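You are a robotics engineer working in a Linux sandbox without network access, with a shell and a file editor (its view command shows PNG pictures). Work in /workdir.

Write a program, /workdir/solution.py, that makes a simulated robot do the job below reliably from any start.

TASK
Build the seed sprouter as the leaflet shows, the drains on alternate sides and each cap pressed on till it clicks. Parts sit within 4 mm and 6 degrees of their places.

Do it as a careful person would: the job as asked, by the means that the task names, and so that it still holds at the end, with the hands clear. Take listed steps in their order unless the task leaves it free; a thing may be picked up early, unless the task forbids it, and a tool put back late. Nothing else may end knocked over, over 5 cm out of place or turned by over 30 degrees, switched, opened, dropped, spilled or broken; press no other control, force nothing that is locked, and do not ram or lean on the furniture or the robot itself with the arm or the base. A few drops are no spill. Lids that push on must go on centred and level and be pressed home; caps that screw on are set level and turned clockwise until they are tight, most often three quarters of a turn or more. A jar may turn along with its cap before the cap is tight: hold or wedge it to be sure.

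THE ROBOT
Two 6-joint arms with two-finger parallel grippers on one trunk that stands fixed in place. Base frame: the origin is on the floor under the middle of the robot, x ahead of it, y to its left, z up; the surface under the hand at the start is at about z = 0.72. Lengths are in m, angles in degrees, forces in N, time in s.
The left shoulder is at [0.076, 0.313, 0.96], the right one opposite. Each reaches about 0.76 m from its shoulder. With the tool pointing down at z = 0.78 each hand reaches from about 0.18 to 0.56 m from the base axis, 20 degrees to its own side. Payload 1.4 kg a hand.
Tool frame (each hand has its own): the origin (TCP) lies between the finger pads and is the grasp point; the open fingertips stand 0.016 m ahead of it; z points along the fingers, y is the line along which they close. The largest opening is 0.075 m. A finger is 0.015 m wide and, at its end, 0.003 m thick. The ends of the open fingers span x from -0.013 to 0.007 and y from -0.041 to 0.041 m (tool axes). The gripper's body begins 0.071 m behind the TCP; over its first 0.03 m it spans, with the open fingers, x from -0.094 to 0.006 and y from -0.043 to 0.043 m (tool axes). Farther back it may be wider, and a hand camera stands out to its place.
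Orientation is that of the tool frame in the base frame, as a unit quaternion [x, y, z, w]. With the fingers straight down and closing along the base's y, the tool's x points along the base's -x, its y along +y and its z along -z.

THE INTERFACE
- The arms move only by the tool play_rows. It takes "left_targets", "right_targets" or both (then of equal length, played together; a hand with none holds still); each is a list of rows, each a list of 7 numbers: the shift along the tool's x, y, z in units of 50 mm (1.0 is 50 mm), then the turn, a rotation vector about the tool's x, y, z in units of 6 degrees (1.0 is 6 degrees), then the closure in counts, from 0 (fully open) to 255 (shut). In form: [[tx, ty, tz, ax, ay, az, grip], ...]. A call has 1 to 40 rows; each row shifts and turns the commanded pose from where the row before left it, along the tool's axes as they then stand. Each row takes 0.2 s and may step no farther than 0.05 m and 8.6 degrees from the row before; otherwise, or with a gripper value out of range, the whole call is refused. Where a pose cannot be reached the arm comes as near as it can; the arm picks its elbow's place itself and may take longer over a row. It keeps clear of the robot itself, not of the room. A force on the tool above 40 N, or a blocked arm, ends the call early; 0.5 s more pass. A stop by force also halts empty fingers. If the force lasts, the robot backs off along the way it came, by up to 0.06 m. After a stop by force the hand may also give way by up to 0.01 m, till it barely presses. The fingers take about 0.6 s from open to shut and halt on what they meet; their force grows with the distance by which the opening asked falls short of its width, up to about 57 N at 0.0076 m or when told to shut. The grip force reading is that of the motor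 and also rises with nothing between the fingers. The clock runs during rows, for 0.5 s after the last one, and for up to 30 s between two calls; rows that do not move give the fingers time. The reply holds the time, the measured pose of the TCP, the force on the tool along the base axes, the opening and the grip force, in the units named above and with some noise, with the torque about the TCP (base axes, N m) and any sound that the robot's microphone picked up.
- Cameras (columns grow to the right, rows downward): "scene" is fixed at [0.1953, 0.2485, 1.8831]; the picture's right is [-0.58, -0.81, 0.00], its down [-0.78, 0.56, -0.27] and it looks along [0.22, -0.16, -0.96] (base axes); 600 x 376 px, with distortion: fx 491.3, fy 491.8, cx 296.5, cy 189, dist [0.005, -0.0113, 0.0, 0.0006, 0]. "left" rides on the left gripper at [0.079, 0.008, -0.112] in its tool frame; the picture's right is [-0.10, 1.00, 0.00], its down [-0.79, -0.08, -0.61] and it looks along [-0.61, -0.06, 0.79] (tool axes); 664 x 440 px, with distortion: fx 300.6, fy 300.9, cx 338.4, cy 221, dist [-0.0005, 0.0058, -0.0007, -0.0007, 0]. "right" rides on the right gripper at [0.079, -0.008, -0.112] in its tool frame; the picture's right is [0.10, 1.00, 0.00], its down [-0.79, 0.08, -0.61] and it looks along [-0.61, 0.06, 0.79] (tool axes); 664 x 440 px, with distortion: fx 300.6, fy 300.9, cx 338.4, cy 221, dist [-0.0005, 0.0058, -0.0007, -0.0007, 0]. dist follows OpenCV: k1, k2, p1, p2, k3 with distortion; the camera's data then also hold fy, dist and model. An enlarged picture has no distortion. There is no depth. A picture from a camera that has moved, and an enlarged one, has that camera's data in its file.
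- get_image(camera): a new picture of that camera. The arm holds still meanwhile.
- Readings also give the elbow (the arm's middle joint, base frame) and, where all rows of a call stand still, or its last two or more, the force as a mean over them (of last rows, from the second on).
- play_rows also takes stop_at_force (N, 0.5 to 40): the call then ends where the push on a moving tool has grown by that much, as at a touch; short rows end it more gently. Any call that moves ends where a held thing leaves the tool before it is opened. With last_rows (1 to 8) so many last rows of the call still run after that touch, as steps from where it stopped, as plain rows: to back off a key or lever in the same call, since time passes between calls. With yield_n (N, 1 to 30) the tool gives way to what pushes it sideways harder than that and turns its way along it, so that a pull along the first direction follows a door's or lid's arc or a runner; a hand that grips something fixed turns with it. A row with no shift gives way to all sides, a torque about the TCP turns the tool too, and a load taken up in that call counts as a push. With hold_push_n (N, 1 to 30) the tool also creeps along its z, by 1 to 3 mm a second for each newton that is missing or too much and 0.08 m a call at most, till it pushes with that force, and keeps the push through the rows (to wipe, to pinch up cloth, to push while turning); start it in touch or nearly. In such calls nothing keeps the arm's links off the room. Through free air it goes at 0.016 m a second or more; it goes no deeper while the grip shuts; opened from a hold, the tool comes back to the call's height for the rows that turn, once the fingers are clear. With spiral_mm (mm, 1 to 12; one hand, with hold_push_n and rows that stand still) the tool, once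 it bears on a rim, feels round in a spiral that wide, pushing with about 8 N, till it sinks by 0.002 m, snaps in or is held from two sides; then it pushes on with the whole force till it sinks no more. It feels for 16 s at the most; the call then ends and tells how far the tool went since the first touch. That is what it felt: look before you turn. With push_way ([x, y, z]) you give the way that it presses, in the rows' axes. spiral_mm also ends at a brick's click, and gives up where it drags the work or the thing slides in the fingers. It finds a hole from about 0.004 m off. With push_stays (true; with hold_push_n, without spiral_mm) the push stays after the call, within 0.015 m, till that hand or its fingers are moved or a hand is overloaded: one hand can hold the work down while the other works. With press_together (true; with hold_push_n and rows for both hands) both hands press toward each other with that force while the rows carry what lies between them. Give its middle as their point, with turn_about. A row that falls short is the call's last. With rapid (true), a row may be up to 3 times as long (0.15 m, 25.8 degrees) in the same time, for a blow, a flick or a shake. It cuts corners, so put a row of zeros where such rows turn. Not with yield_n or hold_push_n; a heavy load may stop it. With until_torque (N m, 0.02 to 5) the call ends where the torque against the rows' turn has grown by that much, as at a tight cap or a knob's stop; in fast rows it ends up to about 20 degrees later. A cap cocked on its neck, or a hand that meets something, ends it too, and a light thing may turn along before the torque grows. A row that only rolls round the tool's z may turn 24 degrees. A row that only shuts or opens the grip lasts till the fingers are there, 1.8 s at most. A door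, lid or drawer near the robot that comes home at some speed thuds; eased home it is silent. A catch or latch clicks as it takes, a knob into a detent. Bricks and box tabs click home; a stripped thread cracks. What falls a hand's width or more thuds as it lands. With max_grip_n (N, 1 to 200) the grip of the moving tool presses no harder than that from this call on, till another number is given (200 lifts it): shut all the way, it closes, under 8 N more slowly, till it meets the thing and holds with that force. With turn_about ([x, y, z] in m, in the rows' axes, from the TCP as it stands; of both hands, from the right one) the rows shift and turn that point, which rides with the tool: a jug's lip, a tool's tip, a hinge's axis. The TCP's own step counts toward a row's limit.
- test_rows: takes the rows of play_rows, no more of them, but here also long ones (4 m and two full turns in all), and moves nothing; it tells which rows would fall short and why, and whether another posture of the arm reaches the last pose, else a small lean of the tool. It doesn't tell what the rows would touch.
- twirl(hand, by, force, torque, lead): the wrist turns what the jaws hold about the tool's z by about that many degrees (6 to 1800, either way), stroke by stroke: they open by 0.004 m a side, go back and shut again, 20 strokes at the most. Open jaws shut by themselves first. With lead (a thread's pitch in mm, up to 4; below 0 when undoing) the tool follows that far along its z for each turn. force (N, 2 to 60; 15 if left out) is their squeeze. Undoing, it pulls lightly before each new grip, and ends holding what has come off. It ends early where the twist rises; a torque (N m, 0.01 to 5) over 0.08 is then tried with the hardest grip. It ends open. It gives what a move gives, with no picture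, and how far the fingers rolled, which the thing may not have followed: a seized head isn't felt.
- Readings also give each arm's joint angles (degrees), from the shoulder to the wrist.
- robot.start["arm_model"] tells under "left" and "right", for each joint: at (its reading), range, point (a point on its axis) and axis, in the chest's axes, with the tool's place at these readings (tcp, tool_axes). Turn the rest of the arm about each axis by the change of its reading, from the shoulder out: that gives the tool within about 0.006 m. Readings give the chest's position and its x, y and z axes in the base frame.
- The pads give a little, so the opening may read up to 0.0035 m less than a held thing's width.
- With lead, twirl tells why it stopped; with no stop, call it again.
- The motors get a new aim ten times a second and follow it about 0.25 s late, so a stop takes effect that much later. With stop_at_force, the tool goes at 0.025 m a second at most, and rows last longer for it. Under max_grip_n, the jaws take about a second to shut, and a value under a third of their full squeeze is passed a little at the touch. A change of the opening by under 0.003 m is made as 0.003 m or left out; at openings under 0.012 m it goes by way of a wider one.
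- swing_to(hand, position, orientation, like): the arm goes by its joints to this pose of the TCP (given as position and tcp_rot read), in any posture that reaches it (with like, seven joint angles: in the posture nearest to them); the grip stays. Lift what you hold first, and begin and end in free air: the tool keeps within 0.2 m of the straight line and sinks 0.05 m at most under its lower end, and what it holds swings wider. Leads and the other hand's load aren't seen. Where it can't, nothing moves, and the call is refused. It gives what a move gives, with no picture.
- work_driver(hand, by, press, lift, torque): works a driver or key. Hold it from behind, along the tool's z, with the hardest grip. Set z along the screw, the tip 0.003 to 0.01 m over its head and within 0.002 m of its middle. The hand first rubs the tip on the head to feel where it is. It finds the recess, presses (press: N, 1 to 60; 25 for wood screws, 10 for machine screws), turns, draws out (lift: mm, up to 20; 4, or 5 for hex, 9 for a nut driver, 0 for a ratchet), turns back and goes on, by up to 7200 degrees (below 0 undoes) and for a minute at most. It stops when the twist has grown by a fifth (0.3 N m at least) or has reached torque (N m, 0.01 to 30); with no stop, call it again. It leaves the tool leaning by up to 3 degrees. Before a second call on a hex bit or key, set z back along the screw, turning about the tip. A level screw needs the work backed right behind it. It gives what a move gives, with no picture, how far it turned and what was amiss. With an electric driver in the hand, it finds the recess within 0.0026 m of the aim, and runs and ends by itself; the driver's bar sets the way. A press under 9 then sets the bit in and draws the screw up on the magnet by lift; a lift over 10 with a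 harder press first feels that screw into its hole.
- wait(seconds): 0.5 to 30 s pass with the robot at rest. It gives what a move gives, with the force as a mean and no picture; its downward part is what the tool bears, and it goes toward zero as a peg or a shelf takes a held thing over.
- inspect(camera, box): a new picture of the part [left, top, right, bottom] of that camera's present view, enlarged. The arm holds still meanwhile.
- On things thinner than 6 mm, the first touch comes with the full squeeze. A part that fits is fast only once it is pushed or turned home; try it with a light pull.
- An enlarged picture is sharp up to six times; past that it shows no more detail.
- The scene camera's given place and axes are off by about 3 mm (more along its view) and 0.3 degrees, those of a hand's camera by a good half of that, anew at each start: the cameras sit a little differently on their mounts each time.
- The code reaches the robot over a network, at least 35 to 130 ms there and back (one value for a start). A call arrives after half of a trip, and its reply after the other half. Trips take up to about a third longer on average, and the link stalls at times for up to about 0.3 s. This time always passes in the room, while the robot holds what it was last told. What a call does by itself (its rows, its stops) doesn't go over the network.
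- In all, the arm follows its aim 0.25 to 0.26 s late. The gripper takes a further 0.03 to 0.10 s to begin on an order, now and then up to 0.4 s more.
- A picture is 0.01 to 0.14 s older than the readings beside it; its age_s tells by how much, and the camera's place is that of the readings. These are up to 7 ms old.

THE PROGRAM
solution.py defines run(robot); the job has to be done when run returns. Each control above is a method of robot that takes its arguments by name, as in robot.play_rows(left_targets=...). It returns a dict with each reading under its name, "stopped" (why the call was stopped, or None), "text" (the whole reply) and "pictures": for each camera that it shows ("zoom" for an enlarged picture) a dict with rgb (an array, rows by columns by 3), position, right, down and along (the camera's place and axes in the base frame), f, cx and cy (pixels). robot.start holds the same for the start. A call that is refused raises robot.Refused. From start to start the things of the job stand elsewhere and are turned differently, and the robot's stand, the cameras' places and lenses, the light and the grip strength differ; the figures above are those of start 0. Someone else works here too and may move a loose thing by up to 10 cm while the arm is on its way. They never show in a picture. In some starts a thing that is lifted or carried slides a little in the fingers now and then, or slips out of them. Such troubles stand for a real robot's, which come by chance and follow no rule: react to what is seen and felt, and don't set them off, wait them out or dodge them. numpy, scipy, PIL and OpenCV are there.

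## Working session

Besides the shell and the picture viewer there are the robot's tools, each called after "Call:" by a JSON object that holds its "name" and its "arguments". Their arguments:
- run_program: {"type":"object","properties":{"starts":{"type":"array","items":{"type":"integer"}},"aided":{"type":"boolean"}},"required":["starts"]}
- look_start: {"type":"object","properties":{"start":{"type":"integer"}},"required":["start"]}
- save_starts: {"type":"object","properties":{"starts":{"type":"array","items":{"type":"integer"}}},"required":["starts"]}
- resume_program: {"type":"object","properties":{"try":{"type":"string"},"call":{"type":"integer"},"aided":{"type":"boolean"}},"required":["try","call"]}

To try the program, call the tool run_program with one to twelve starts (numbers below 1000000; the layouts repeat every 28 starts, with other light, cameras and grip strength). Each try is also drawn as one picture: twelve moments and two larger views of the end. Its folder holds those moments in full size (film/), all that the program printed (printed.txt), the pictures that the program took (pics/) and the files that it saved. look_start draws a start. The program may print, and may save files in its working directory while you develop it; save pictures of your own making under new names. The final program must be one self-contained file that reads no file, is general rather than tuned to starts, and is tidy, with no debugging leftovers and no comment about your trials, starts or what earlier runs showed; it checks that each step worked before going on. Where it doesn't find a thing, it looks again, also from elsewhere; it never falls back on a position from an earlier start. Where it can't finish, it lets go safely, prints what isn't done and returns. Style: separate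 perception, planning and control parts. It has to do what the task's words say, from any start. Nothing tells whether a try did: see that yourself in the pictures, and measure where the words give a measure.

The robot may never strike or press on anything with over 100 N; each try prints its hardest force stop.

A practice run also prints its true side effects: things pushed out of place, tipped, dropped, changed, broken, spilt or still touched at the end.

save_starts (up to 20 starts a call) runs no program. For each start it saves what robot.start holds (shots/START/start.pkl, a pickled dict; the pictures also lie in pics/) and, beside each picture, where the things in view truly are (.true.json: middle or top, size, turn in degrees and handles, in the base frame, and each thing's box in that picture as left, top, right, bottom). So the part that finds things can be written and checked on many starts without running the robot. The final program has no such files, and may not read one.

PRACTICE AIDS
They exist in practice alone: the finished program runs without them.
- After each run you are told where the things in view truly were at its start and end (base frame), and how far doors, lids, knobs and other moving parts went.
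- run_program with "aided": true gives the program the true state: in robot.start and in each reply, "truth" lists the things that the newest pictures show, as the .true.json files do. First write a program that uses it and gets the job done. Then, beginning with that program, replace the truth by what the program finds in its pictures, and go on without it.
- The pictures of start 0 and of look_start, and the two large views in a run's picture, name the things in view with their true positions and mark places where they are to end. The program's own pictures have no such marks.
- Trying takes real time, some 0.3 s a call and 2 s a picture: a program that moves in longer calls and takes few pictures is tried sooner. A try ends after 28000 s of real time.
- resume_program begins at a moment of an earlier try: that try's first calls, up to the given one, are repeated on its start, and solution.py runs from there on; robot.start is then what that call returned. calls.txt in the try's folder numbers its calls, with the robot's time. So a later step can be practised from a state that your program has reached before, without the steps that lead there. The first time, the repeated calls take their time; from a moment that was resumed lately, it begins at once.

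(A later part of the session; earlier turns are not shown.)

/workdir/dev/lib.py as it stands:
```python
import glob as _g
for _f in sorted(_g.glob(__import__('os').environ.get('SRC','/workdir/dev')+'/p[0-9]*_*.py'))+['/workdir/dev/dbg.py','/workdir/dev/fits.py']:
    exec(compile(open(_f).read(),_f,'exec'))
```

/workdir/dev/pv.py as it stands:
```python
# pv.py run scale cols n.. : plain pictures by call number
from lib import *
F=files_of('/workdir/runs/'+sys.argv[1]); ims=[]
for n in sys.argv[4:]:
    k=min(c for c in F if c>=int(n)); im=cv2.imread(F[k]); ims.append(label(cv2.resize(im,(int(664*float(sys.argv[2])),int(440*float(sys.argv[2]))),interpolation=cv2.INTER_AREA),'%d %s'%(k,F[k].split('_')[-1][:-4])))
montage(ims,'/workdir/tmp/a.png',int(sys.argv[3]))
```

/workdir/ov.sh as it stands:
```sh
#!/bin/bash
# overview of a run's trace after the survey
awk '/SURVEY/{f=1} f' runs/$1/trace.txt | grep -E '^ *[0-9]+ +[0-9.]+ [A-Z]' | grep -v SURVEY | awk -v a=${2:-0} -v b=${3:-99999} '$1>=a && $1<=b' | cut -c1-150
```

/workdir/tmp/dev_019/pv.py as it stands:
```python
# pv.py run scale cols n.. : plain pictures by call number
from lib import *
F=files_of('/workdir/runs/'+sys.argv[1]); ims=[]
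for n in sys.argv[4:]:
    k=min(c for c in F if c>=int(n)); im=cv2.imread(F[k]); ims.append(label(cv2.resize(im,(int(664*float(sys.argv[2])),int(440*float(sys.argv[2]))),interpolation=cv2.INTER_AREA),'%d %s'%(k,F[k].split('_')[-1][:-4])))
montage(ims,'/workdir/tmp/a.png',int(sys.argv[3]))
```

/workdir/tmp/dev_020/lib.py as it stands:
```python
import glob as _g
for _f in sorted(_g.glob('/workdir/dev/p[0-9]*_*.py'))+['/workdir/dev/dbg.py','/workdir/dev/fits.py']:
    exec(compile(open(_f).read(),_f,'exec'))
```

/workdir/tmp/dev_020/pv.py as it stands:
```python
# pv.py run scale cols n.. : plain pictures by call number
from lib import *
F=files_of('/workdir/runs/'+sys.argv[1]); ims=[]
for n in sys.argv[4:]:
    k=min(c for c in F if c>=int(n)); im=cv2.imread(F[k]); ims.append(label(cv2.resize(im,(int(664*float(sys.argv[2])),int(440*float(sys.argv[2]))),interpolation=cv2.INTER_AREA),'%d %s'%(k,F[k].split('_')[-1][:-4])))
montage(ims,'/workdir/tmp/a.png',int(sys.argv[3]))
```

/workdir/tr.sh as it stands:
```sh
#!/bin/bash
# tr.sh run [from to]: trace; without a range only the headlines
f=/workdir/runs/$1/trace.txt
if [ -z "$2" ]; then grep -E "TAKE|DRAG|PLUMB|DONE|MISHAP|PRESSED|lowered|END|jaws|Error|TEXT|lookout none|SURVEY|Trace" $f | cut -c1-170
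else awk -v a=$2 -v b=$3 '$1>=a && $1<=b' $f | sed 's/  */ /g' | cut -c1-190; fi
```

Call:
{"name": "run_program", "arguments": {"starts": [0,1,2,3,4,6,7,9,10,11,12,13], "aided": true}}

```text
start 0: the program ran to its end; ended at 1803 s after 1577 calls; force stops 0; side effects: none; picture: runs/021_start0/film.png
truly, at the start (base frame, m): green seed tray middle [0.468, 0.275, 0.741], turned -12.0 degrees; white tray divider middle [0.423, -0.263, 0.739], turned -109.0 degrees; green seed tray middle [0.606, 0.548, 0.741], turned 59.0 degrees; white tray divider middle [0.41, -0.301, 0.739], turned -109.0 degrees; green seed tray middle [0.263, 0.524, 0.741], turned 140.0 degrees; white tray divider middle [0.397, -0.339, 0.739], turned -109.0 degrees; blue water tray middle [0.39, -0.117, 0.741], turned -80.0 degrees; sprouter lid middle [0.588, -0.196, 0.74], turned -88.0 degrees; red siphon cap middle [0.305, 0.185, 0.73], turned 46.0 degrees; red siphon cap middle [0.559, 0.148, 0.73], turned 58.0 degrees; red siphon cap middle [0.49, 0.438, 0.73], turned 102.0 degrees; red siphon cap middle [0.558, 0.054, 0.73], turned -55.0 degrees; yellow vent cap middle [0.6, 0.269, 0.728], turned 163.0 degrees; white drip dish middle [0.422, 0.05, 0.743], turned -90.0 degrees; divider holder middle [0.41, -0.301, 0.728], turned -109.0 degrees; froth sieve middle [0.397, -0.45, 0.734], turned -90.0 degrees
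truly, at the end (base frame, m): green seed tray middle [0.421, 0.131, 0.78], turned -90.0 degrees; green seed tray middle [0.606, 0.548, 0.741], turned 59.0 degrees; green seed tray middle [0.422, 0.131, 0.815], turned 90.0 degrees; blue water tray middle [0.422, 0.13, 0.85], turned -90.0 degrees; sprouter lid middle [0.421, 0.13, 0.884], turned -90.0 degrees; red siphon cap middle [0.305, 0.185, 0.73], turned 46.0 degrees; red siphon cap middle [0.559, 0.148, 0.73], turned 58.0 degrees; red siphon cap middle [0.744, 0.64, 0.729], turned 46.0 degrees; yellow vent cap middle [0.421, 0.13, 0.903], turned 118.0 degrees; divider holder middle [0.41, -0.301, 0.728], turned -109.0 degrees; froth sieve middle [0.397, -0.45, 0.734], turned -90.0 degrees; feed hopper middle [0.517, -0.45, 0.741], turned -90.0 degrees; white drip dish middle [0.421, 0.132, 0.743], turned -90.0 degrees; juicer lid middle [0.422, -0.582, 0.768], turned 90.0 degrees
emulated drop
the fallen divider is not where it was
the fallen divider is not where it was
the fallen divider is not where it was
the fallen divider is not where it was
the fallen divider is not where it was
emulated drop
the siphon cap has been moved
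emulated drop
the fallen divider is not where it was
emulated drop
the fallen divider has been moved
the seed tray is not where it was
there is no free place for the water tray
the seed tray is not where it was
the seed tray is not where it was
the fallen divider has been moved
the fallen divider is not where it was
emulated drop
the siphon cap has been moved
emulated drop
The sprouter is built.

start 1: the program ran to its end; ended at 2254 s after 2238 calls; force stops 0; side effects: none; picture: runs/021_start1/film.png
truly, at the start (base frame, m): green seed tray middle [0.34, 0.209, 0.741], turned -88.0 degrees; white tray divider middle [0.328, -0.253, 0.739], turned -96.0 degrees; green seed tray middle [0.427, 0.372, 0.741], turned -90.0 degrees; white tray divider middle [0.324, -0.293, 0.739], turned -96.0 degrees; green seed tray middle [0.322, 0.552, 0.741], turned 109.0 degrees; white tray divider middle [0.32, -0.333, 0.739], turned -96.0 degrees; blue water tray middle [0.375, -0.123, 0.741], turned -88.0 degrees; sprouter lid middle [0.694, -0.201, 0.74], turned -90.0 degrees; red siphon cap middle [0.657, 0.492, 0.73], turned -124.0 degrees; red siphon cap middle [0.6, 0.165, 0.73], turned -166.0 degrees; red siphon cap middle [0.231, 0.318, 0.73], turned 65.0 degrees; red siphon cap middle [0.542, 0.129, 0.73], turned -76.0 degrees; yellow vent cap middle [0.531, 0.412, 0.728], turned 95.0 degrees; white drip dish middle [0.422, 0.05, 0.743], turned -90.0 degrees; divider holder middle [0.324, -0.293, 0.728], turned -96.0 degrees
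truly, at the end (base frame, m): green seed tray middle [0.423, 0.05, 0.78], turned -90.0 degrees; green seed tray middle [0.282, 0.22, 0.741], turned -45.0 degrees; green seed tray middle [0.423, 0.05, 0.815], turned 90.0 degrees; white tray divider middle [0.32, -0.333, 0.739], turned -96.0 degrees; blue water tray middle [0.424, 0.051, 0.85], turned -89.0 degrees; sprouter lid middle [0.424, 0.05, 0.884], turned -89.0 degrees; red siphon cap middle [0.657, 0.492, 0.73], turned -124.0 degrees; red siphon cap middle [0.6, 0.165, 0.73], turned -166.0 degrees; red siphon cap middle [0.542, 0.129, 0.73], turned -76.0 degrees; divider holder middle [0.324, -0.293, 0.728], turned -96.0 degrees; froth sieve middle [0.397, -0.45, 0.734], turned -90.0 degrees; feed hopper middle [0.517, -0.45, 0.741], turned -90.0 degrees; juicer lid middle [0.422, -0.582, 0.768], turned 90.0 degrees; white drip dish middle [0.422, 0.05, 0.743], turned -90.0 degrees
emulated drop
emulated drop
emulated drop
emulated drop
emulated drop
the lid does not sit right
emulated drop
no vent cap is within reach
no vent cap is within reach
no vent cap is within reach
no vent cap is within reach
no vent cap is within reach
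no vent cap is within reach
no vent cap is within reach
no vent cap is within reach
no vent cap is within reach
no vent cap is within reach
no vent cap is within reach
no vent cap is within reach
no vent cap is within reach
Not done: vent cap

start 2: the program ran to its end; ended at 770 s after 645 calls; force stops 0; side effects: none; picture: runs/021_start2/film.png
truly, at the start (base frame, m): green seed tray middle [0.524, 0.18, 0.741], turned 178.0 degrees; white tray divider middle [0.501, -0.271, 0.739], turned -81.0 degrees; green seed tray middle [0.331, 0.286, 0.741], turned -57.0 degrees; white tray divider middle [0.507, -0.311, 0.739], turned -81.0 degrees; green seed tray middle [0.414, 0.521, 0.741], turned -71.0 degrees; white tray divider middle [0.514, -0.35, 0.739], turned -81.0 degrees; blue water tray middle [0.57, -0.062, 0.741], turned 1.0 degrees; sprouter lid middle [0.319, -0.183, 0.74], turned 155.0 degrees; red siphon cap middle [0.521, 0.401, 0.73], turned 29.0 degrees; red siphon cap middle [0.469, 0.314, 0.73], turned 118.0 degrees; red siphon cap middle [0.494, 0.356, 0.73], turned 18.0 degrees; red siphon cap middle [0.645, 0.205, 0.73], turned -82.0 degrees; yellow vent cap middle [0.671, 0.369, 0.728], turned 132.0 degrees; white drip dish middle [0.422, 0.0, 0.743], turned -90.0 degrees; divider holder middle [0.507, -0.311, 0.728], turned -81.0 degrees
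truly, at the end (base frame, m): green seed tray middle [0.421, 0.0, 0.815], turned 90.0 degrees; green seed tray middle [0.421, 0.0, 0.78], turned -90.0 degrees; green seed tray middle [0.414, 0.521, 0.741], turned -71.0 degrees; white tray divider middle [0.514, -0.352, 0.739], turned -80.0 degrees; blue water tray middle [0.421, 0.0, 0.85], turned -90.0 degrees; sprouter lid middle [0.422, -0.001, 0.884], turned -180.0 degrees; red siphon cap middle [0.474, 0.263, 0.73], turned 117.0 degrees; red siphon cap middle [0.494, 0.356, 0.73], turned 18.0 degrees; red siphon cap middle [0.645, 0.205, 0.73], turned -82.0 degrees; yellow vent cap middle [0.422, -0.001, 0.903], turned 94.0 degrees; froth sieve middle [0.397, -0.5, 0.734], turned -90.0 degrees; divider holder middle [0.508, -0.313, 0.728], turned -81.0 degrees; feed hopper middle [0.517, -0.5, 0.741], turned -90.0 degrees; juicer lid middle [0.422, -0.632, 0.768], turned 90.0 degrees; white drip dish middle [0.422, 0.0, 0.743], turned -90.0 degrees
emulated drop
emulated drop
emulated drop
emulated drop
emulated drop
the left arm was stopped: stopped in row 8 (left hand): the held thing left the tool; the commanded pose is now the measured one
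emulated drop
The sprouter is built.

start 3: the program ran to its end; ended at 2697 s after 2026 calls; force stops 0; side effects: none; picture: runs/021_start3/film.png
truly, at the start (base frame, m): green seed tray middle [0.641, 0.058, 0.741], turned -169.0 degrees; white tray divider middle [0.435, -0.195, 0.739], turned -123.0 degrees; green seed tray middle [0.5, 0.377, 0.741], turned 60.0 degrees; white tray divider middle [0.414, -0.229, 0.739], turned -123.0 degrees; green seed tray middle [0.601, 0.563, 0.741], turned -110.0 degrees; white tray divider middle [0.392, -0.263, 0.739], turned -123.0 degrees; blue water tray middle [0.455, -0.056, 0.741], turned -95.0 degrees; sprouter lid middle [0.594, -0.233, 0.74], turned -92.0 degrees; red siphon cap middle [0.516, 0.23, 0.73], turned 78.0 degrees; red siphon cap middle [0.628, 0.424, 0.73], turned 5.0 degrees; red siphon cap middle [0.565, 0.202, 0.73], turned -65.0 degrees; red siphon cap middle [0.257, 0.161, 0.73], turned -61.0 degrees; yellow vent cap middle [0.645, 0.294, 0.728], turned 78.0 degrees; divider holder middle [0.414, -0.229, 0.728], turned -123.0 degrees; white drip dish middle [0.472, 0.1, 0.743], turned -90.0 degrees; froth sieve middle [0.447, -0.4, 0.734], turned -90.0 degrees
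truly, at the end (base frame, m): green seed tray middle [0.641, 0.058, 0.741], turned -169.0 degrees; green seed tray middle [0.473, 0.099, 0.78], turned -90.0 degrees; white tray divider middle [0.439, -0.085, 0.745], turned -168.0 degrees; green seed tray middle [0.474, 0.098, 0.815], turned 90.0 degrees; white tray divider middle [0.475, 0.098, 0.816], turned -90.0 degrees; blue water tray middle [0.444, -0.051, 0.741], turned -95.0 degrees; sprouter lid middle [0.594, -0.233, 0.74], turned -92.0 degrees; red siphon cap middle [0.628, 0.424, 0.73], turned 5.0 degrees; red siphon cap middle [0.565, 0.202, 0.73], turned -65.0 degrees; red siphon cap middle [0.257, 0.161, 0.73], turned -61.0 degrees; yellow vent cap middle [0.645, 0.294, 0.728], turned 78.0 degrees; froth sieve middle [0.447, -0.4, 0.734], turned -90.0 degrees; divider holder middle [0.415, -0.227, 0.728], turned -122.0 degrees; juicer lid middle [0.472, -0.532, 0.768], turned 90.0 degrees; feed hopper middle [0.567, -0.4, 0.741], turned -90.0 degrees; white drip dish middle [0.472, 0.1, 0.743], turned -90.0 degrees
emulated drop
emulated drop
emulated drop
emulated drop
no water tray is within reach
no water tray is within reach
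no water tray is within reach
no water tray is within reach
no water tray is within reach
no water tray is within reach
no water tray is within reach
no water tray is within reach
no water tray is within reach
no water tray is within reach
no water tray is within reach
no water tray is within reach
no water tray is within reach
Not done: water tray, lid, vent cap

start 4: the program ran to its end; ended at 842 s after 632 calls; force stops 0; side effects: none; picture: runs/021_start4/film.png
truly, at the start (base frame, m): green seed tray middle [0.254, 0.091, 0.741], turned 12.0 degrees; white tray divider middle [0.33, -0.352, 0.739], turned -121.0 degrees; green seed tray middle [0.358, 0.318, 0.741], turned -96.0 degrees; white tray divider middle [0.31, -0.386, 0.739], turned -121.0 degrees; green seed tray middle [0.415, 0.487, 0.741], turned -72.0 degrees; white tray divider middle [0.289, -0.421, 0.739], turned -121.0 degrees; blue water tray middle [0.422, -0.215, 0.741], turned -90.0 degrees; sprouter lid middle [0.603, -0.191, 0.74], turned 91.0 degrees; red siphon cap middle [0.489, 0.262, 0.73], turned 176.0 degrees; red siphon cap middle [0.568, 0.167, 0.73], turned -39.0 degrees; red siphon cap middle [0.425, 0.056, 0.73], turned -55.0 degrees; red siphon cap middle [0.487, 0.154, 0.73], turned -40.0 degrees; yellow vent cap middle [0.586, 0.055, 0.728], turned 91.0 degrees; white drip dish middle [0.422, -0.05, 0.743], turned -90.0 degrees; divider holder middle [0.31, -0.386, 0.728], turned -121.0 degrees; froth sieve middle [0.397, -0.55, 0.734], turned -90.0 degrees
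truly, at the end (base frame, m): green seed tray middle [0.421, -0.05, 0.815], turned 90.0 degrees; green seed tray middle [0.422, -0.05, 0.78], turned -90.0 degrees; green seed tray middle [0.415, 0.487, 0.741], turned -72.0 degrees; white tray divider middle [0.287, -0.425, 0.739], turned -121.0 degrees; blue water tray middle [0.422, -0.05, 0.85], turned -90.0 degrees; sprouter lid middle [0.422, -0.049, 0.884], turned 90.0 degrees; red siphon cap middle [0.489, 0.262, 0.73], turned 176.0 degrees; red siphon cap middle [0.568, 0.167, 0.73], turned -39.0 degrees; red siphon cap middle [0.442, 0.321, 0.73], turned -63.0 degrees; yellow vent cap middle [0.422, -0.049, 0.903], turned 43.0 degrees; divider holder middle [0.308, -0.39, 0.728], turned -121.0 degrees; froth sieve middle [0.397, -0.55, 0.734], turned -90.0 degrees; feed hopper middle [0.517, -0.55, 0.741], turned -90.0 degrees; white drip dish middle [0.422, -0.05, 0.743], turned -90.0 degrees; juicer lid middle [0.422, -0.682, 0.768], turned 90.0 degrees
emulated drop
emulated drop
emulated drop
emulated drop
emulated drop
emulated drop
The sprouter is built.

start 6: the program ran to its end; ended at 879 s after 734 calls; force stops 0; side effects: none; picture: runs/021_start6/film.png
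truly, at the start (base frame, m): green seed tray middle [0.251, 0.119, 0.741], turned -122.0 degrees; white tray divider middle [0.492, -0.269, 0.739], turned -63.0 degrees; green seed tray middle [0.435, 0.336, 0.741], turned 47.0 degrees; white tray divider middle [0.51, -0.305, 0.739], turned -63.0 degrees; green seed tray middle [0.403, 0.521, 0.741], turned -7.0 degrees; white tray divider middle [0.529, -0.34, 0.739], turned -63.0 degrees; blue water tray middle [0.415, -0.146, 0.741], turned -90.0 degrees; sprouter lid middle [0.582, -0.03, 0.74], turned -10.0 degrees; red siphon cap middle [0.571, 0.588, 0.73], turned 136.0 degrees; red siphon cap middle [0.712, 0.334, 0.73], turned -105.0 degrees; red siphon cap middle [0.538, 0.076, 0.73], turned 176.0 degrees; red siphon cap middle [0.554, 0.477, 0.73], turned 85.0 degrees; yellow vent cap middle [0.55, 0.188, 0.728], turned 119.0 degrees; white drip dish middle [0.422, 0.0, 0.743], turned -90.0 degrees; divider holder middle [0.51, -0.305, 0.728], turned -63.0 degrees; froth sieve middle [0.397, -0.5, 0.734], turned -90.0 degrees
truly, at the end (base frame, m): green seed tray middle [0.422, 0.001, 0.78], turned -90.0 degrees; green seed tray middle [0.423, 0.001, 0.815], turned 91.0 degrees; green seed tray middle [0.403, 0.521, 0.741], turned -7.0 degrees; white tray divider middle [0.529, -0.341, 0.739], turned -62.0 degrees; blue water tray middle [0.423, 0.0, 0.85], turned -89.0 degrees; sprouter lid middle [0.423, -0.001, 0.884], turned 1.0 degrees; red siphon cap middle [0.571, 0.588, 0.73], turned 136.0 degrees; red siphon cap middle [0.712, 0.334, 0.73], turned -105.0 degrees; red siphon cap middle [0.538, 0.076, 0.73], turned 176.0 degrees; yellow vent cap middle [0.423, -0.001, 0.903], turned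 162.0 degrees; froth sieve middle [0.397, -0.5, 0.734], turned -90.0 degrees; divider holder middle [0.511, -0.305, 0.728], turned -62.0 degrees; feed hopper middle [0.517, -0.5, 0.741], turned -90.0 degrees; juicer lid middle [0.422, -0.632, 0.768], turned 90.0 degrees; white drip dish middle [0.422, 0.0, 0.743], turned -90.0 degrees
emulated drop
emulated drop
emulated drop
the divider does not sit right
the divider does not sit right
emulated drop
emulated drop
emulated drop
The sprouter is built.

start 7: the program ran to its end; ended at 734 s after 537 calls; force stops 1, the hardest at 45 N; side effects: none; picture: runs/021_start7/film.png
truly, at the start (base frame, m): green seed tray middle [0.434, 0.28, 0.741], turned -10.0 degrees; white tray divider middle [0.476, -0.194, 0.739], turned -89.0 degrees; green seed tray middle [0.496, 0.447, 0.741], turned -1.0 degrees; white tray divider middle [0.476, -0.234, 0.739], turned -89.0 degrees; green seed tray middle [0.412, 0.629, 0.741], turned -130.0 degrees; white tray divider middle [0.477, -0.274, 0.739], turned -89.0 degrees; blue water tray middle [0.434, -0.074, 0.741], turned -84.0 degrees; sprouter lid middle [0.734, -0.194, 0.74], turned -60.0 degrees; red siphon cap middle [0.598, 0.36, 0.73], turned -17.0 degrees; red siphon cap middle [0.648, 0.147, 0.73], turned -9.0 degrees; red siphon cap middle [0.582, 0.241, 0.73], turned 113.0 degrees; red siphon cap middle [0.539, 0.249, 0.73], turned -127.0 degrees; yellow vent cap middle [0.711, 0.417, 0.728], turned 161.0 degrees; juicer lid middle [0.472, -0.532, 0.768], turned 90.0 degrees; froth sieve middle [0.447, -0.4, 0.734], turned -90.0 degrees; grey pulp cup middle [0.452, -0.665, 0.767], turned -90.0 degrees
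truly, at the end (base frame, m): green seed tray middle [0.434, 0.262, 0.741], turned -11.0 degrees; white tray divider middle [0.476, -0.199, 0.739], turned -89.0 degrees; green seed tray middle [0.521, 0.42, 0.741], turned -103.0 degrees; white tray divider middle [0.346, -0.042, 0.731], turned -45.0 degrees; green seed tray middle [0.412, 0.629, 0.741], turned -130.0 degrees; white tray divider middle [0.785, 0.444, 0.721], turned 69.0 degrees; blue water tray middle [0.283, 0.137, 0.741], turned -136.0 degrees; sprouter lid middle [0.734, -0.194, 0.74], turned -60.0 degrees; red siphon cap middle [0.656, 0.332, 0.73], turned 28.0 degrees; red siphon cap middle [0.648, 0.147, 0.73], turned -9.0 degrees; red siphon cap middle [0.582, 0.241, 0.73], turned 113.0 degrees; red siphon cap middle [0.539, 0.249, 0.73], turned -127.0 degrees; froth sieve middle [0.447, -0.4, 0.734], turned -90.0 degrees; divider holder middle [0.477, -0.238, 0.728], turned -89.0 degrees; juicer lid middle [0.472, -0.532, 0.768], turned 90.0 degrees; feed hopper middle [0.567, -0.4, 0.741], turned -90.0 degrees
emulated drop
the left hand has met something on its way down
the divider holder has been moved
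the left arm was stopped: stopped in row 10 (left hand): the force on the tool passed its limit at 45 N (the readings are from after the stop); the commanded pose is now the measured one
the right hand has met something on its way down
the seed tray is not where it was
the seed tray is not where it was
the seed tray is not where it was
the seed tray is not where it was
the seed tray is not where it was
the seed tray is not where it was
the seed tray is not where it was
the seed tray is not where it was
the seed tray is not where it was
Not done: divider, siphon cap, seed tray, divider, water tray, lid, vent cap

start 9: the program ran to its end; ended at 835 s after 710 calls; force stops 0; side effects: none; picture: runs/021_start9/film.png
truly, at the start (base frame, m): green seed tray middle [0.529, 0.133, 0.741], turned -90.0 degrees; white tray divider middle [0.408, -0.363, 0.739], turned -71.0 degrees; green seed tray middle [0.531, 0.32, 0.741], turned -10.0 degrees; white tray divider middle [0.421, -0.401, 0.739], turned -71.0 degrees; green seed tray middle [0.231, 0.406, 0.741], turned -29.0 degrees; white tray divider middle [0.433, -0.439, 0.739], turned -71.0 degrees; blue water tray middle [0.377, -0.213, 0.741], turned -107.0 degrees; sprouter lid middle [0.599, -0.37, 0.74], turned -105.0 degrees; red siphon cap middle [0.493, 0.477, 0.73], turned -55.0 degrees; red siphon cap middle [0.301, 0.179, 0.73], turned -60.0 degrees; red siphon cap middle [0.622, -0.024, 0.73], turned 25.0 degrees; red siphon cap middle [0.399, 0.235, 0.73], turned -108.0 degrees; yellow vent cap middle [0.654, 0.389, 0.728], turned -83.0 degrees; white drip dish middle [0.422, -0.05, 0.743], turned -90.0 degrees
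truly, at the end (base frame, m): green seed tray middle [0.423, -0.048, 0.78], turned -91.0 degrees; green seed tray middle [0.423, -0.049, 0.815], turned 89.0 degrees; green seed tray middle [0.231, 0.406, 0.741], turned -29.0 degrees; white tray divider middle [0.432, -0.436, 0.739], turned -71.0 degrees; blue water tray middle [0.423, -0.049, 0.85], turned -91.0 degrees; sprouter lid middle [0.422, -0.05, 0.884], turned -91.0 degrees; red siphon cap middle [0.493, 0.477, 0.73], turned -55.0 degrees; red siphon cap middle [0.622, -0.024, 0.73], turned 25.0 degrees; red siphon cap middle [0.427, 0.055, 0.73], turned -129.0 degrees; yellow vent cap middle [0.422, -0.05, 0.903], turned -53.0 degrees; divider holder middle [0.42, -0.399, 0.728], turned -71.0 degrees; froth sieve middle [0.397, -0.55, 0.734], turned -90.0 degrees; feed hopper middle [0.517, -0.55, 0.741], turned -90.0 degrees; white drip dish middle [0.423, -0.048, 0.743], turned -91.0 degrees; juicer lid middle [0.422, -0.682, 0.768], turned 90.0 degrees
emulated drop
emulated drop
the siphon cap is not where it was
emulated drop
the divider does not sit right
emulated drop
emulated drop
emulated drop
The sprouter is built.

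start 10: the program ran to its end; ended at 2696 s after 2101 calls; force stops 0; side effects: none; picture: runs/021_start10/film.png
truly, at the start (base frame, m): green seed tray middle [0.44, 0.16, 0.741], turned -84.0 degrees; white tray divider middle [0.352, -0.358, 0.739], turned -112.0 degrees; green seed tray middle [0.603, 0.35, 0.741], turned 51.0 degrees; white tray divider middle [0.337, -0.395, 0.739], turned -112.0 degrees; green seed tray middle [0.304, 0.418, 0.741], turned 129.0 degrees; white tray divider middle [0.322, -0.432, 0.739], turned -112.0 degrees; blue water tray middle [0.633, -0.37, 0.741], turned -73.0 degrees; sprouter lid middle [0.59, -0.122, 0.74], turned -21.0 degrees; red siphon cap middle [0.654, 0.184, 0.73], turned 163.0 degrees; red siphon cap middle [0.299, -0.072, 0.73], turned -19.0 degrees; red siphon cap middle [0.481, 0.049, 0.73], turned -21.0 degrees; red siphon cap middle [0.225, -0.022, 0.73], turned -69.0 degrees; yellow vent cap middle [0.576, 0.098, 0.728], turned -112.0 degrees; divider holder middle [0.337, -0.395, 0.728], turned -112.0 degrees; white drip dish middle [0.422, -0.05, 0.743], turned -90.0 degrees; froth sieve middle [0.397, -0.55, 0.734], turned -90.0 degrees
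truly, at the end (base frame, m): green seed tray middle [0.422, -0.051, 0.78], turned -90.0 degrees; green seed tray middle [0.603, 0.35, 0.741], turned 51.0 degrees; green seed tray middle [0.422, -0.051, 0.815], turned 90.0 degrees; white tray divider middle [0.322, -0.432, 0.739], turned -112.0 degrees; blue water tray middle [0.421, -0.051, 0.85], turned -90.0 degrees; sprouter lid middle [0.615, -0.098, 0.741], turned 177.0 degrees; red siphon cap middle [0.654, 0.184, 0.73], turned 163.0 degrees; red siphon cap middle [0.481, 0.049, 0.73], turned -21.0 degrees; red siphon cap middle [0.225, -0.022, 0.73], turned -69.0 degrees; yellow vent cap middle [0.576, 0.098, 0.728], turned -112.0 degrees; divider holder middle [0.337, -0.395, 0.728], turned -112.0 degrees; froth sieve middle [0.397, -0.55, 0.734], turned -90.0 degrees; feed hopper middle [0.517, -0.55, 0.741], turned -90.0 degrees; white drip dish middle [0.422, -0.05, 0.743], turned -90.0 degrees; juicer lid middle [0.422, -0.682, 0.768], turned 90.0 degrees
emulated drop
the fingers missed the fallen divider
emulated drop
emulated drop
emulated drop
emulated drop
no lid is within reach
no lid is within reach
no lid is within reach
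no lid is within reach
no lid is within reach
no lid is within reach
no lid is within reach
no lid is within reach
no lid is within reach
no lid is within reach
no lid is within reach
no lid is within reach
no lid is within reach
Not done: lid, vent cap

start 11: the program ran to its end; ended at 2140 s after 3131 calls; force stops 0; side effects: none; picture: runs/021_start11/film.png
truly, at the start (base frame, m): green seed tray middle [0.269, 0.142, 0.741], turned -91.0 degrees; white tray divider middle [0.394, -0.266, 0.739], turned -118.0 degrees; green seed tray middle [0.372, 0.33, 0.741], turned -168.0 degrees; white tray divider middle [0.376, -0.301, 0.739], turned -118.0 degrees; green seed tray middle [0.416, 0.563, 0.741], turned 159.0 degrees; white tray divider middle [0.357, -0.336, 0.739], turned -118.0 degrees; blue water tray middle [0.374, -0.12, 0.741], turned 178.0 degrees; sprouter lid middle [0.628, -0.217, 0.74], turned 0.0 degrees; red siphon cap middle [0.661, 0.248, 0.73], turned -54.0 degrees; red siphon cap middle [0.505, 0.436, 0.73], turned -143.0 degrees; red siphon cap middle [0.545, 0.142, 0.73], turned 151.0 degrees; red siphon cap middle [0.588, 0.4, 0.73], turned -123.0 degrees; yellow vent cap middle [0.538, 0.389, 0.728], turned 87.0 degrees; white drip dish middle [0.422, 0.05, 0.743], turned -90.0 degrees; divider holder middle [0.376, -0.301, 0.728], turned -118.0 degrees
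truly, at the end (base frame, m): green seed tray middle [0.421, 0.05, 0.78], turned -90.0 degrees; white tray divider middle [0.308, -0.013, 0.721], turned -178.0 degrees; green seed tray middle [0.421, 0.05, 0.815], turned 90.0 degrees; green seed tray middle [0.416, 0.563, 0.741], turned 159.0 degrees; white tray divider middle [0.451, -0.033, 0.721], turned -96.0 degrees; blue water tray middle [0.374, -0.12, 0.741], turned 178.0 degrees; sprouter lid middle [0.628, -0.217, 0.74], turned 0.0 degrees; red siphon cap middle [0.661, 0.248, 0.73], turned -54.0 degrees; red siphon cap middle [0.588, 0.4, 0.73], turned -123.0 degrees; yellow vent cap middle [0.538, 0.389, 0.728], turned 87.0 degrees; divider holder middle [0.375, -0.302, 0.728], turned -118.0 degrees; froth sieve middle [0.397, -0.45, 0.734], turned -90.0 degrees; feed hopper middle [0.517, -0.45, 0.741], turned -90.0 degrees; juicer lid middle [0.422, -0.582, 0.768], turned 90.0 degrees; white drip dish middle [0.422, 0.05, 0.743], turned -90.0 degrees
emulated drop
emulated drop
emulated drop
no divider is within reach
no divider is within reach
no divider is within reach
no divider is within reach
no divider is within reach
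no divider is within reach
no divider is within reach
no divider is within reach
no divider is within reach
no divider is within reach
no divider is within reach
no divider is within reach
no divider is within reach
Not done: divider, water tray, lid, vent cap

start 12: the program ran to its end; ended at 2627 s after 2894 calls; force stops 0; side effects: none; picture: runs/021_start12/film.png
truly, at the start (base frame, m): green seed tray middle [0.46, 0.266, 0.741], turned -81.0 degrees; white tray divider middle [0.44, -0.178, 0.739], turned -82.0 degrees; green seed tray middle [0.528, 0.44, 0.741], turned 80.0 degrees; white tray divider middle [0.446, -0.218, 0.739], turned -82.0 degrees; green seed tray middle [0.531, 0.61, 0.741], turned -103.0 degrees; white tray divider middle [0.451, -0.257, 0.739], turned -82.0 degrees; blue water tray middle [0.446, -0.063, 0.741], turned -91.0 degrees; sprouter lid middle [0.644, -0.099, 0.74], turned -86.0 degrees; red siphon cap middle [0.654, 0.461, 0.73], turned -37.0 degrees; red siphon cap middle [0.621, 0.329, 0.73], turned -91.0 degrees; red siphon cap middle [0.699, 0.488, 0.73], turned -77.0 degrees; red siphon cap middle [0.641, 0.536, 0.73], turned 177.0 degrees; yellow vent cap middle [0.248, 0.523, 0.728], turned 169.0 degrees; white drip dish middle [0.472, 0.1, 0.743], turned -90.0 degrees; divider holder middle [0.446, -0.218, 0.728], turned -82.0 degrees; froth sieve middle [0.447, -0.4, 0.734], turned -90.0 degrees
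truly, at the end (base frame, m): green seed tray middle [0.473, 0.1, 0.78], turned -90.0 degrees; white tray divider middle [0.441, -0.179, 0.739], turned -82.0 degrees; green seed tray middle [0.473, 0.101, 0.815], turned 90.0 degrees; green seed tray middle [0.531, 0.61, 0.741], turned -103.0 degrees; blue water tray middle [0.474, 0.101, 0.85], turned -90.0 degrees; sprouter lid middle [0.473, 0.1, 0.884], turned 0.0 degrees; red siphon cap middle [0.699, 0.488, 0.73], turned -77.0 degrees; red siphon cap middle [0.641, 0.536, 0.73], turned 177.0 degrees; yellow vent cap middle [0.473, 0.1, 0.903], turned 3.0 degrees; froth sieve middle [0.447, -0.4, 0.734], turned -90.0 degrees; divider holder middle [0.446, -0.218, 0.728], turned -82.0 degrees; juicer lid middle [0.472, -0.532, 0.768], turned 90.0 degrees; feed hopper middle [0.567, -0.4, 0.741], turned -90.0 degrees; white drip dish middle [0.473, 0.1, 0.743], turned -90.0 degrees; grey pulp cup middle [0.452, -0.665, 0.767], turned -90.0 degrees
the seed tray does not line up
emulated drop
the fallen divider is not where it was
the fallen divider is not where it was
the fallen divider is not where it was
the fallen divider is not where it was
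the fallen divider cannot be made out
the divider does not line up
emulated drop
the water tray has been moved
the left arm was stopped: stopped in row 7 (left hand): the held thing left the tool; the commanded pose is now the measured one
emulated drop
emulated drop
the water tray does not line up
emulated drop
emulated drop
The sprouter is built.

start 13: the program did not end by itself; ended at 4064 s after 2787 calls; force stops 0; side effects: none; picture: runs/021_start13/film.png
truly, at the start (base frame, m): green seed tray middle [0.708, 0.043, 0.741], turned 170.0 degrees; white tray divider middle [0.399, -0.26, 0.739], turned -67.0 degrees; green seed tray middle [0.339, 0.292, 0.741], turned 133.0 degrees; white tray divider middle [0.414, -0.297, 0.739], turned -67.0 degrees; green seed tray middle [0.362, 0.499, 0.741], turned 135.0 degrees; white tray divider middle [0.43, -0.334, 0.739], turned -67.0 degrees; blue water tray middle [0.464, -0.11, 0.741], turned -13.0 degrees; sprouter lid middle [0.651, -0.155, 0.74], turned 110.0 degrees; red siphon cap middle [0.577, 0.409, 0.73], turned 56.0 degrees; red siphon cap middle [0.649, 0.44, 0.73], turned -22.0 degrees; red siphon cap middle [0.476, 0.155, 0.73], turned 64.0 degrees; red siphon cap middle [0.581, 0.287, 0.73], turned -150.0 degrees; yellow vent cap middle [0.557, 0.211, 0.728], turned 79.0 degrees; white drip dish middle [0.522, 0.05, 0.743], turned -90.0 degrees; divider holder middle [0.414, -0.297, 0.728], turned -67.0 degrees; froth sieve middle [0.497, -0.45, 0.734], turned -90.0 degrees
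truly, at the end (base frame, m): green seed tray middle [0.524, 0.05, 0.78], turned -90.0 degrees; white tray divider middle [0.512, -0.042, 0.721], turned 86.0 degrees; green seed tray middle [0.525, 0.05, 0.815], turned 90.0 degrees; green seed tray middle [0.346, 0.3, 0.741], turned 90.0 degrees; white tray divider middle [0.489, -0.031, 0.724], turned 85.0 degrees; blue water tray middle [0.321, 0.121, 0.741], turned 90.0 degrees; sprouter lid middle [0.651, -0.155, 0.74], turned 110.0 degrees; red siphon cap middle [0.574, 0.137, 0.73], turned 15.0 degrees; red siphon cap middle [0.476, 0.155, 0.73], turned 64.0 degrees; yellow vent cap middle [0.557, 0.211, 0.728], turned 79.0 degrees; divider holder middle [0.414, -0.296, 0.728], turned -67.0 degrees; froth sieve middle [0.497, -0.45, 0.734], turned -90.0 degrees; juicer lid middle [0.522, -0.582, 0.768], turned 90.0 degrees; feed hopper middle [0.617, -0.45, 0.741], turned -90.0 degrees
emulated drop
the fallen divider is not where it was
the fallen divider is not where it was
emulated drop
emulated drop
the fallen divider is not where it was
the fallen divider has been moved
no divider is within reach
no divider is within reach
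no divider is within reach
no divider is within reach
no divider is within reach
no divider is within reach
the fallen divider is not where it was
the fingers missed the fallen divider
no divider is within reach
the fallen divider is not where it was
no divider is within reach
Not done: divider, water tray, lid, vent cap
```

```bash
cd /workdir; tail -5 runs/021_start13/printed.txt; tail -12 runs/021_start13/trace.txt | cut -c1-200; tail -3 runs/021_start13/calls.txt | cut -c1-300; grep -h "END cpu" runs/021_*/trace.txt; ./ov.sh 021_start7 | head -50
```

```text
the fingers missed the fallen divider
no divider is within reach
the fallen divider is not where it was
no divider is within reach
Not done: divider, water tray, lid, vent cap
2786 4051.6      fit s x1.0 divider n88 m0.23 0.28 r0.00 s0.25 [9.2 -6.1 -1.0|-0.4 0.6 1.6] sd [5.0 5.3 3.7|4.0 4.0 3.2]
2786 4051.6      fit s x1.0 divider n88 m0.21 0.38 r0.00 s0.27 [4.4 -2.8 -0.7|0.7 -1.5 3.7] sd [5.0 5.3 3.7|4.0 4.0 3.2]
2786 4051.6      fit s x1.0 divider n88 m0.48 0.39 r0.00 s0.45 [3.6 3.3 -0.1|-0.0 0.0 0.2] sd [4.1 4.4 2.2|0.2 0.2 3.0]
2786 4051.6      fit s x1.0 divider n88 m0.51 0.37 r0.00 s0.46 [4.3 -1.6 -0.1|-2.8 -0.5 0.7] sd [5.0 5.4 3.7|4.0 4.0 3.2]
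2786 4051.6      fit s x1.0 divider n88 m0.45 0.35 r0.00 s0.41 [2.6 4.3 1.6|-2.8 0.6 -0.5] sd [5.0 5.4 3.7|4.0 4.0 3.2]
2786 4051.6      fit s x1.0 divider n62 m0.29 0.15 r0.00 s0.24 [0.2 1.9 0.1|-0.0 -0.0 1.9] sd [4.1 5.0 2.2|0.2 0.2 3.0]
2786 4051.6      fit s x1.0 divider n60 m0.30 0.14 r0.00 s0.24 [-0.8 -0.8 -0.7|-0.2 -2.3 1.1] sd [5.1 5.8 3.7|4.0 4.0 3.2]
2786 4051.6      fit s x1.0 divider n62 m0.28 0.10 r0.00 s0.22 [-0.0 3.1 1.7|-1.2 -2.0 0.8] sd [5.1 5.8 3.7|4.0 4.0 3.2]
2786 4051.6 MAKE ROOM [0.45 0.07 0.77] 0.14
2786 4051.6 MISHAP no divider is within reach
2787 4063.6    play l 13 d=351.0 g255 (285.9 342.5 278.9) F [3.0, -0.4, 2.1] o=0.0  
2787 4063.6 END stack seed(1.5,-0.0) seed(2.5,-0.1)
2785 4056.2 s inspect
2786 4056.3 s get_image
2787 4063.6 s play_rows
1577 1803.0 END cpu 651
2238 2254.3 END cpu 597
2101 2696.3 END cpu 1080
3131 2139.6 END cpu 667
2894 2627.1 END cpu 521
 645  770.4 END cpu 148
2026 2697.2 END cpu 1198
 632  841.5 END cpu 151
 734  878.7 END cpu 154
 537  733.6 END cpu 331
 710  835.4 END cpu 166
  68   47.1 ADD divider holder (475,-235,0.0 y91.0 t0.0) err [-1 -1  7] true t0
  68   47.1 TAKE seed tray (496,445,-0.0 y-1.4 t0.0) left lean 10 cost 1.3 
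  79   62.8 INSTALL seed tray on (471,99,0.0 y90.0 t0.0)
  99   85.0 DONE seed tray rel [0.5 0.2 -0.4|0.1 -0.0 -0.1] at (472,100,38.6 y-90.2 t0.1)
  99   85.0 TAKE divider (476,-274,8.0 y91.0 t0.0) right lean 38 cost 2.5 
 109   99.6 ADD divider (475,-275,8.0 y90.9 t0.0) err [-3  1  0] true t0
 110  101.8 INSTALL divider on (471,99,38.6 y-90.2 t0.1)
 111  105.5 DROP divider (444,61,160.8 y89.7 t0.4)
 112  106.6 MISHAP emulated drop
 112  106.6 FORGET divider (445,61,161.1 y89.7 t0.4)
 128  124.0 ADD fallen divider (451,51,71.1 y-94.4 t9.9) err [-9 -3  5] true t90
 128  124.0 TAKE fallen divider (451,51,71.5 y-94.3 t10.0) left lean 30 cost 4.4 RELAY
 140  146.7 MISHAP the left hand has met something on its way down
 141  148.7 MAKE ROOM [0.45 0.05 0.79] 0.14
 141  148.7 TAKE water tray (433,-75,0.0 y-84.0 t0.0) right lean 0 cost 1.6 RELAY
 146  163.5 FORGET divider holder (475,-235,-0.0 y91.0 t0.0)
 146  163.5 MISHAP the divider holder has been moved
 180  191.3 ADD divider holder (474,-236,0.0 y90.9 t0.0) err [-3  0  7] true t0
 180  191.3 TAKE fallen divider (457,54,67.2 y-89.1 t14.8) left lean 20 cost 5.8 RELAY
 194  214.8 SET DOWN fallen divider (420,440,0.0 y0.0 t0.0)
 198  222.3 MISHAP the left arm was stopped: stopped in row 10 (left hand): the force on the tool passed its limit at 45 N (the readings are from afte
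 198  222.3 MEETING giver (288,47,260.5 y69.8 t90.2) [-75.  13. 144. -65. -56.  93.] taker cost 6.6
 200  239.8 TAKE divider (296,-13,249.6 y-179.7 t0.5) right lean 30 cost 6.6 
 204  250.0 MISHAP the right hand has met something on its way down
 204  250.0 FORGET fallen divider (308,23,268.4 y-160.8 t88.2)
 379  474.2 MAKE ROOM [0.38 0.04 0.89] 0.20
 379  474.2 TAKE water tray (432,-75,-0.0 y-84.0 t0.1) left lean 10 cost 1.5 RELAY
 392  507.6 SET DOWN water tray (280,140,0.0 y-135.0 t0.0)
 462  600.4 ADD fallen divider (780,444,0.0 y44.8 t0.0) err [-5  0  0] true t90
 462  600.4 MAKE ROOM [0.78 0.44 0.72] 0.14
 462  600.4 TAKE divider (473,-236,8.1 y91.0 t0.2) right lean 38 cost 3.7 
 471  619.8 ADD divider (474,-236,8.2 y91.0 t0.2) err [-3  3  0] true t0
 472  621.9 INSTALL divider on (470,99,38.6 y-90.1 t0.0)
 478  630.4 MISHAP the seed tray is not where it was
 478  630.4 INSTALL divider on (470,99,38.6 y-90.1 t0.0)
 484  640.3 MISHAP the seed tray is not where it was
 484  640.3 INSTALL divider on (470,99,38.6 y-90.1 t0.0)
 490  650.8 MISHAP the seed tray is not where it was
 490  650.8 INSTALL divider on (470,99,38.6 y-90.1 t0.0)
 496  661.1 MISHAP the seed tray is not where it was
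 496  661.1 INSTALL divider on (470,99,38.6 y-90.1 t0.0)
 502  670.6 MISHAP the seed tray is not where it was
 502  670.6 INSTALL divider on (470,99,38.6 y-90.1 t0.0)
 508  681.2 MISHAP the seed tray is not where it was
 508  681.2 INSTALL divider on (470,99,38.6 y-90.1 t0.0)
 514  691.3 MISHAP the seed tray is not where it was
 514  691.3 INSTALL divider on (470,99,38.6 y-90.1 t0.0)
 520  700.8 MISHAP the seed tray is not where it was
 520  700.8 INSTALL divider on (470,99,38.6 y-90.1 t0.0)
 526  710.3 MISHAP the seed tray is not where it was
```

```bash
cd /workdir/dev && rm -f ../tmp/a.png; python3 pv.py 021_start7 0.7 4 128 131 136 138 183 187 190 193; cd ..; ./tr.sh 021_start7 129 194 | grep -v "fit . x1.0" | awk '$1<=140 || $1>=180' | grep -vE "fit .* m0.[0-5]" | tail -62 | cut -c1-150
```

```text
 129 133.8 play r 11 d=287.2 g255 (287.1 -341.9 273.0) F [-1.8, 0.9, -1.1] o=0.0 
 130 134.9 play l 2 d=0.0 g129 (284.1 340.4 271.4) F [-1.4, -0.6, -1.8] o=37.5 
 131 138.3 play l 14 d=375.6 g129 (484.6 52.5 158.9) F [-4.2, 2.3, -0.3] o=37.5 
 132 138.3 fit l x3.0 fallen divider n61 m0.66 0.96 r0.00 s0.76 [-2.1 3.1 -6.3|-0.0 1.6 5.8] sd [4.5 5.9 6.0|3.4 3.2 3.2]
 132 138.3 fit l x3.0 fallen divider n53 m0.78 0.50 r0.00 s0.69 [-3.1 3.7 -2.8|1.4 2.7 5.6] sd [4.5 5.9 6.0|3.4 3.2 3.2]
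 132 138.3 fit l x3.0 fallen divider n51 m0.87 0.94 r0.00 s0.89 [2.6 2.8 -7.0|0.7 -1.2 5.3] sd [4.5 5.9 6.0|3.4 3.2 3.2]
 132 138.3 fit l x3.0 fallen divider n47 m0.72 0.93 r0.00 s0.79 [2.6 2.7 -7.6|0.8 -0.7 5.1] sd [4.5 5.9 6.0|3.4 3.2 3.2]
 132 138.3 fit l x3.0 fallen divider n43 m0.82 0.96 r0.00 s0.87 [0.2 2.5 -4.2|0.3 3.2 5.1] sd [4.5 5.9 6.0|3.4 3.2 3.2]
 132 138.3 fit l x3.0 fallen divider n41 m0.66 0.93 r0.00 s0.75 [0.5 2.6 -3.3|1.0 -0.8 4.7] sd [4.5 5.9 6.0|3.4 3.2 3.2]
 132 138.3 loosen fallen divider 7.5
 133 141.0 play l 9 d=10.9 g129 (492.9 56.7 152.8) F [0.8, -0.4, 0.3] o=37.5 
 134 141.0 fit l x3.2 fallen divider n51 m0.95 0.98 r0.00 s0.96 [3.6 1.6 0.6|0.6 3.1 0.1] sd [3.2 1.2 2.7|2.6 2.7 0.7]
 135 141.0 fit s x6.2 seed tray n116 m0.96 0.72 r0.81 s0.86 [-0.0 -0.2 0.0|-0.0 -0.0 -0.0] sd [0.6 1.3 0.7|0.2 0.3 0.3]
 135 141.0 fit s x6.2 seed tray n116 m0.96 0.72 r0.81 s0.86 [-0.1 -0.3 0.1|-0.0 -0.0 -0.1] sd [4.3 4.4 0.8|0.3 0.3 2.8]
 136 141.0 fit l x2.5 water tray n74 m0.97 0.84 r0.57 s0.84 [1.5 0.1 -0.5|-0.0 -0.4 0.1] sd [2.8 2.5 2.5|0.6 0.6 0.6]
 136 141.0 fit l x2.5 water tray n74 m0.97 0.84 r0.57 s0.84 [1.5 0.1 -0.5|-0.0 -0.4 0.1] sd [5.1 4.9 2.5|0.6 0.6 2.9]
 137 143.7 play l 8 d=45.3 g129 (492.9 57.3 107.3) F [-0.9, 0.8, 1.1] o=37.5 
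 138 143.7 fit l x2.3 fallen divider n61 m0.87 0.99 r0.00 s0.91 [2.9 0.6 -2.2|0.0 1.9 -0.1] sd [2.9 1.3 2.2|2.1 2.3 0.7]
 138 143.7 vague fallen divider 1.8
 139 145.6 play l 6 d=20.4 g129 (493.7 53.4 93.9) F [-1.0, -0.5, 11.5] o=37.5 
 140 146.7 play l 3 d=16.0 g129 (493.1 57.7 100.5) F [-2.8, 1.6, -0.7] o=37.5 
 140 146.7 MISHAP the left hand has met something on its way down
 180 191.3 fit r x3.0 divider holder n262 m0.70 0.45 r0.00 s0.62 [-0.9 0.3 1.5|0.0 0.2 0.0] sd [1.8 0.7 1.1|0.3 0.2 1.0]
 180 191.3 ADD divider holder (474,-236,0.0 y90.9 t0.0) err [-3 0 7] true t0
 180 191.3 TAKE fallen divider (457,54,67.2 y-89.1 t14.8) left lean 20 cost 5.8 RELAY
 181 196.7 play r 11 d=213.6 g255 (287.8 -341.4 273.3) F [-2.1, 0.2, -1.0] o=0.0 
 182 197.9 play l 2 d=0.0 g129 (283.7 339.9 270.9) F [0.1, 0.6, -0.8] o=36.9 
 183 201.0 play l 13 d=332.8 g129 (418.4 58.5 173.8) F [-3.6, 3.0, -0.2] o=36.9 
 184 201.0 fit l x2.9 fallen divider n84 m0.98 0.99 r0.00 s0.98 [1.1 -1.3 -0.4|-0.3 1.0 -0.1] sd [2.4 2.4 2.3|1.0 0.7 0.6]
 185 201.0 fit l x2.4 seed tray n95 m0.97 0.83 r0.87 s0.91 [-0.7 0.3 1.5|0.2 -0.4 0.0] sd [1.8 1.0 2.4|0.5 0.4 0.4]
 186 201.0 fit l x2.1 water tray n176 m0.95 0.77 r0.79 s0.87 [-1.1 0.7 0.3|0.1 -0.4 -0.1] sd [1.1 0.6 1.3|0.3 0.3 0.3]
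 186 201.0 fit l x2.1 water tray n176 m0.95 0.77 r0.79 s0.87 [-1.2 0.7 0.3|0.1 -0.4 -0.1] sd [4.4 4.3 1.3|0.3 0.4 2.8]
 187 203.7 play l 8 d=46.3 g129 (420.3 56.3 129.0) F [-0.4, -0.7, 0.7] o=36.9 
 188 203.7 fit l x2.8 fallen divider n84 m0.94 0.99 r0.00 s0.95 [0.1 -0.4 -0.3|-0.1 0.4 -0.0] sd [1.3 1.3 1.5|0.9 0.5 0.5]
 188 203.7 vague fallen divider 0.8
 189 205.5 play l 6 d=20.3 g129 (421.2 55.7 108.5) F [-1.0, -0.4, 1.6] o=36.9 
 190 205.5 fit l x2.8 fallen divider n84 m0.85 0.98 r0.00 s0.89 [0.7 1.1 -0.2|0.1 0.2 0.2] sd [1.1 1.0 1.3|0.8 0.4 0.4]
 190 205.5 fit l x2.8 fallen divider n68 m0.76 0.76 r0.00 s0.76 [-0.4 1.1 0.1|0.4 0.5 0.0] sd [4.2 4.3 4.4|2.9 2.9 2.9]
 190 205.5 fit l x2.8 fallen divider n66 m0.82 0.71 r0.00 s0.78 [1.3 1.2 -1.7|0.7 2.2 -0.0] sd [4.2 4.3 4.4|2.9 2.9 2.9]
 190 205.5 fit l x2.8 fallen divider n83 m0.79 0.80 r0.00 s0.79 [-3.5 0.6 -2.2|0.5 -0.9 0.6] sd [4.2 4.3 4.4|2.9 2.9 2.9]
 190 205.5 fit l x2.8 fallen divider n84 m0.85 0.98 r0.00 s0.89 [0.7 1.1 -0.3|0.1 0.2 0.2] sd [4.2 4.3 4.4|2.9 2.9 2.9]
 190 205.5 fit l x2.8 fallen divider n84 m0.85 0.98 r0.00 s0.89 [7.9 1.2 -2.1|0.2 0.3 0.1] sd [4.2 4.3 4.4|2.9 2.9 2.9]
 190 205.5 fit l x2.8 fallen divider n82 m0.79 0.90 r0.00 s0.83 [-1.0 1.1 -0.3|0.8 2.1 -0.1] sd [4.2 4.3 4.4|2.9 2.9 2.9]
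 190 205.5 fit l x2.8 fallen divider n65 m0.65 0.63 r0.00 s0.64 [0.7 0.6 -3.0|-0.3 -2.0 1.0] sd [4.2 4.3 4.4|2.9 2.9 2.9]
 190 205.5 inch [ -0. -0. -12.7] lag 0.0
 191 206.8 play l 2 d=12.7 g129 (421.0 55.5 95.8) F [0.9, -1.0, 1.6] o=36.9 
 192 212.6 play l 2 d=0.0 g255 (421.2 54.0 95.4) F [1.2, 0.3, 2.8] o=23.4 
 192 212.6 loosen fallen divider 4.5
 193 214.8 play l 8 d=69.4 g255 (420.9 53.8 159.7) F [0.2, -0.3, -2.8] o=23.4 
 194 214.8 fit l x2.3 fallen divider n50 m0.68 0.20 r0.00 s0.52 [0.9 1.2 -3.4|0.1 -1.9 0.2] sd [4.4 1.1 3.1|1.0 5.1 1.0]
 194 214.8 fit l x2.3 fallen divider n51 m0.65 0.37 r0.00 s0.55 [-0.1 0.8 -1.2|0.1 -0.5 -0.8] sd [4.4 1.1 3.1|1.0 5.1 1.0]
 194 214.8 fit l x2.3 fallen divider n50 m0.89 0.97 r0.00 s0.91 [-0.9 1.3 -4.3|0.0 4.1 0.3] sd [4.4 1.1 3.1|1.0 5.1 1.0]
 194 214.8 fit l x2.3 fallen divider n50 m0.89 0.95 r0.00 s0.91 [1.7 1.2 -0.5|0.0 0.0 0.2] sd [4.4 1.1 3.1|1.0 5.1 1.0]
 194 214.8 fit l x2.3 fallen divider n49 m0.81 0.97 r0.00 s0.86 [4.2 0.4 -1.1|-0.0 -1.1 0.2] sd [4.4 1.1 3.1|1.0 5.1 1.0]
 194 214.8 fit l x2.3 fallen divider n50 m0.78 0.98 r0.00 s0.85 [5.6 -0.2 0.3|-0.5 -2.4 -0.2] sd [4.4 1.1 3.1|1.0 5.1 1.0]
 194 214.8 fit l x2.3 fallen divider n58 m0.67 0.59 r0.00 s0.65 [6.1 -0.8 2.3|-0.8 -3.4 -0.7] sd [4.4 1.1 3.1|1.0 5.1 1.0]
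 194 214.8 held off plan [-1.4 0.7 -6.2|-0.2 0.4 -0.2]
 194 214.8 SET DOWN fallen divider (420,440,0.0 y0.0 t0.0)
```

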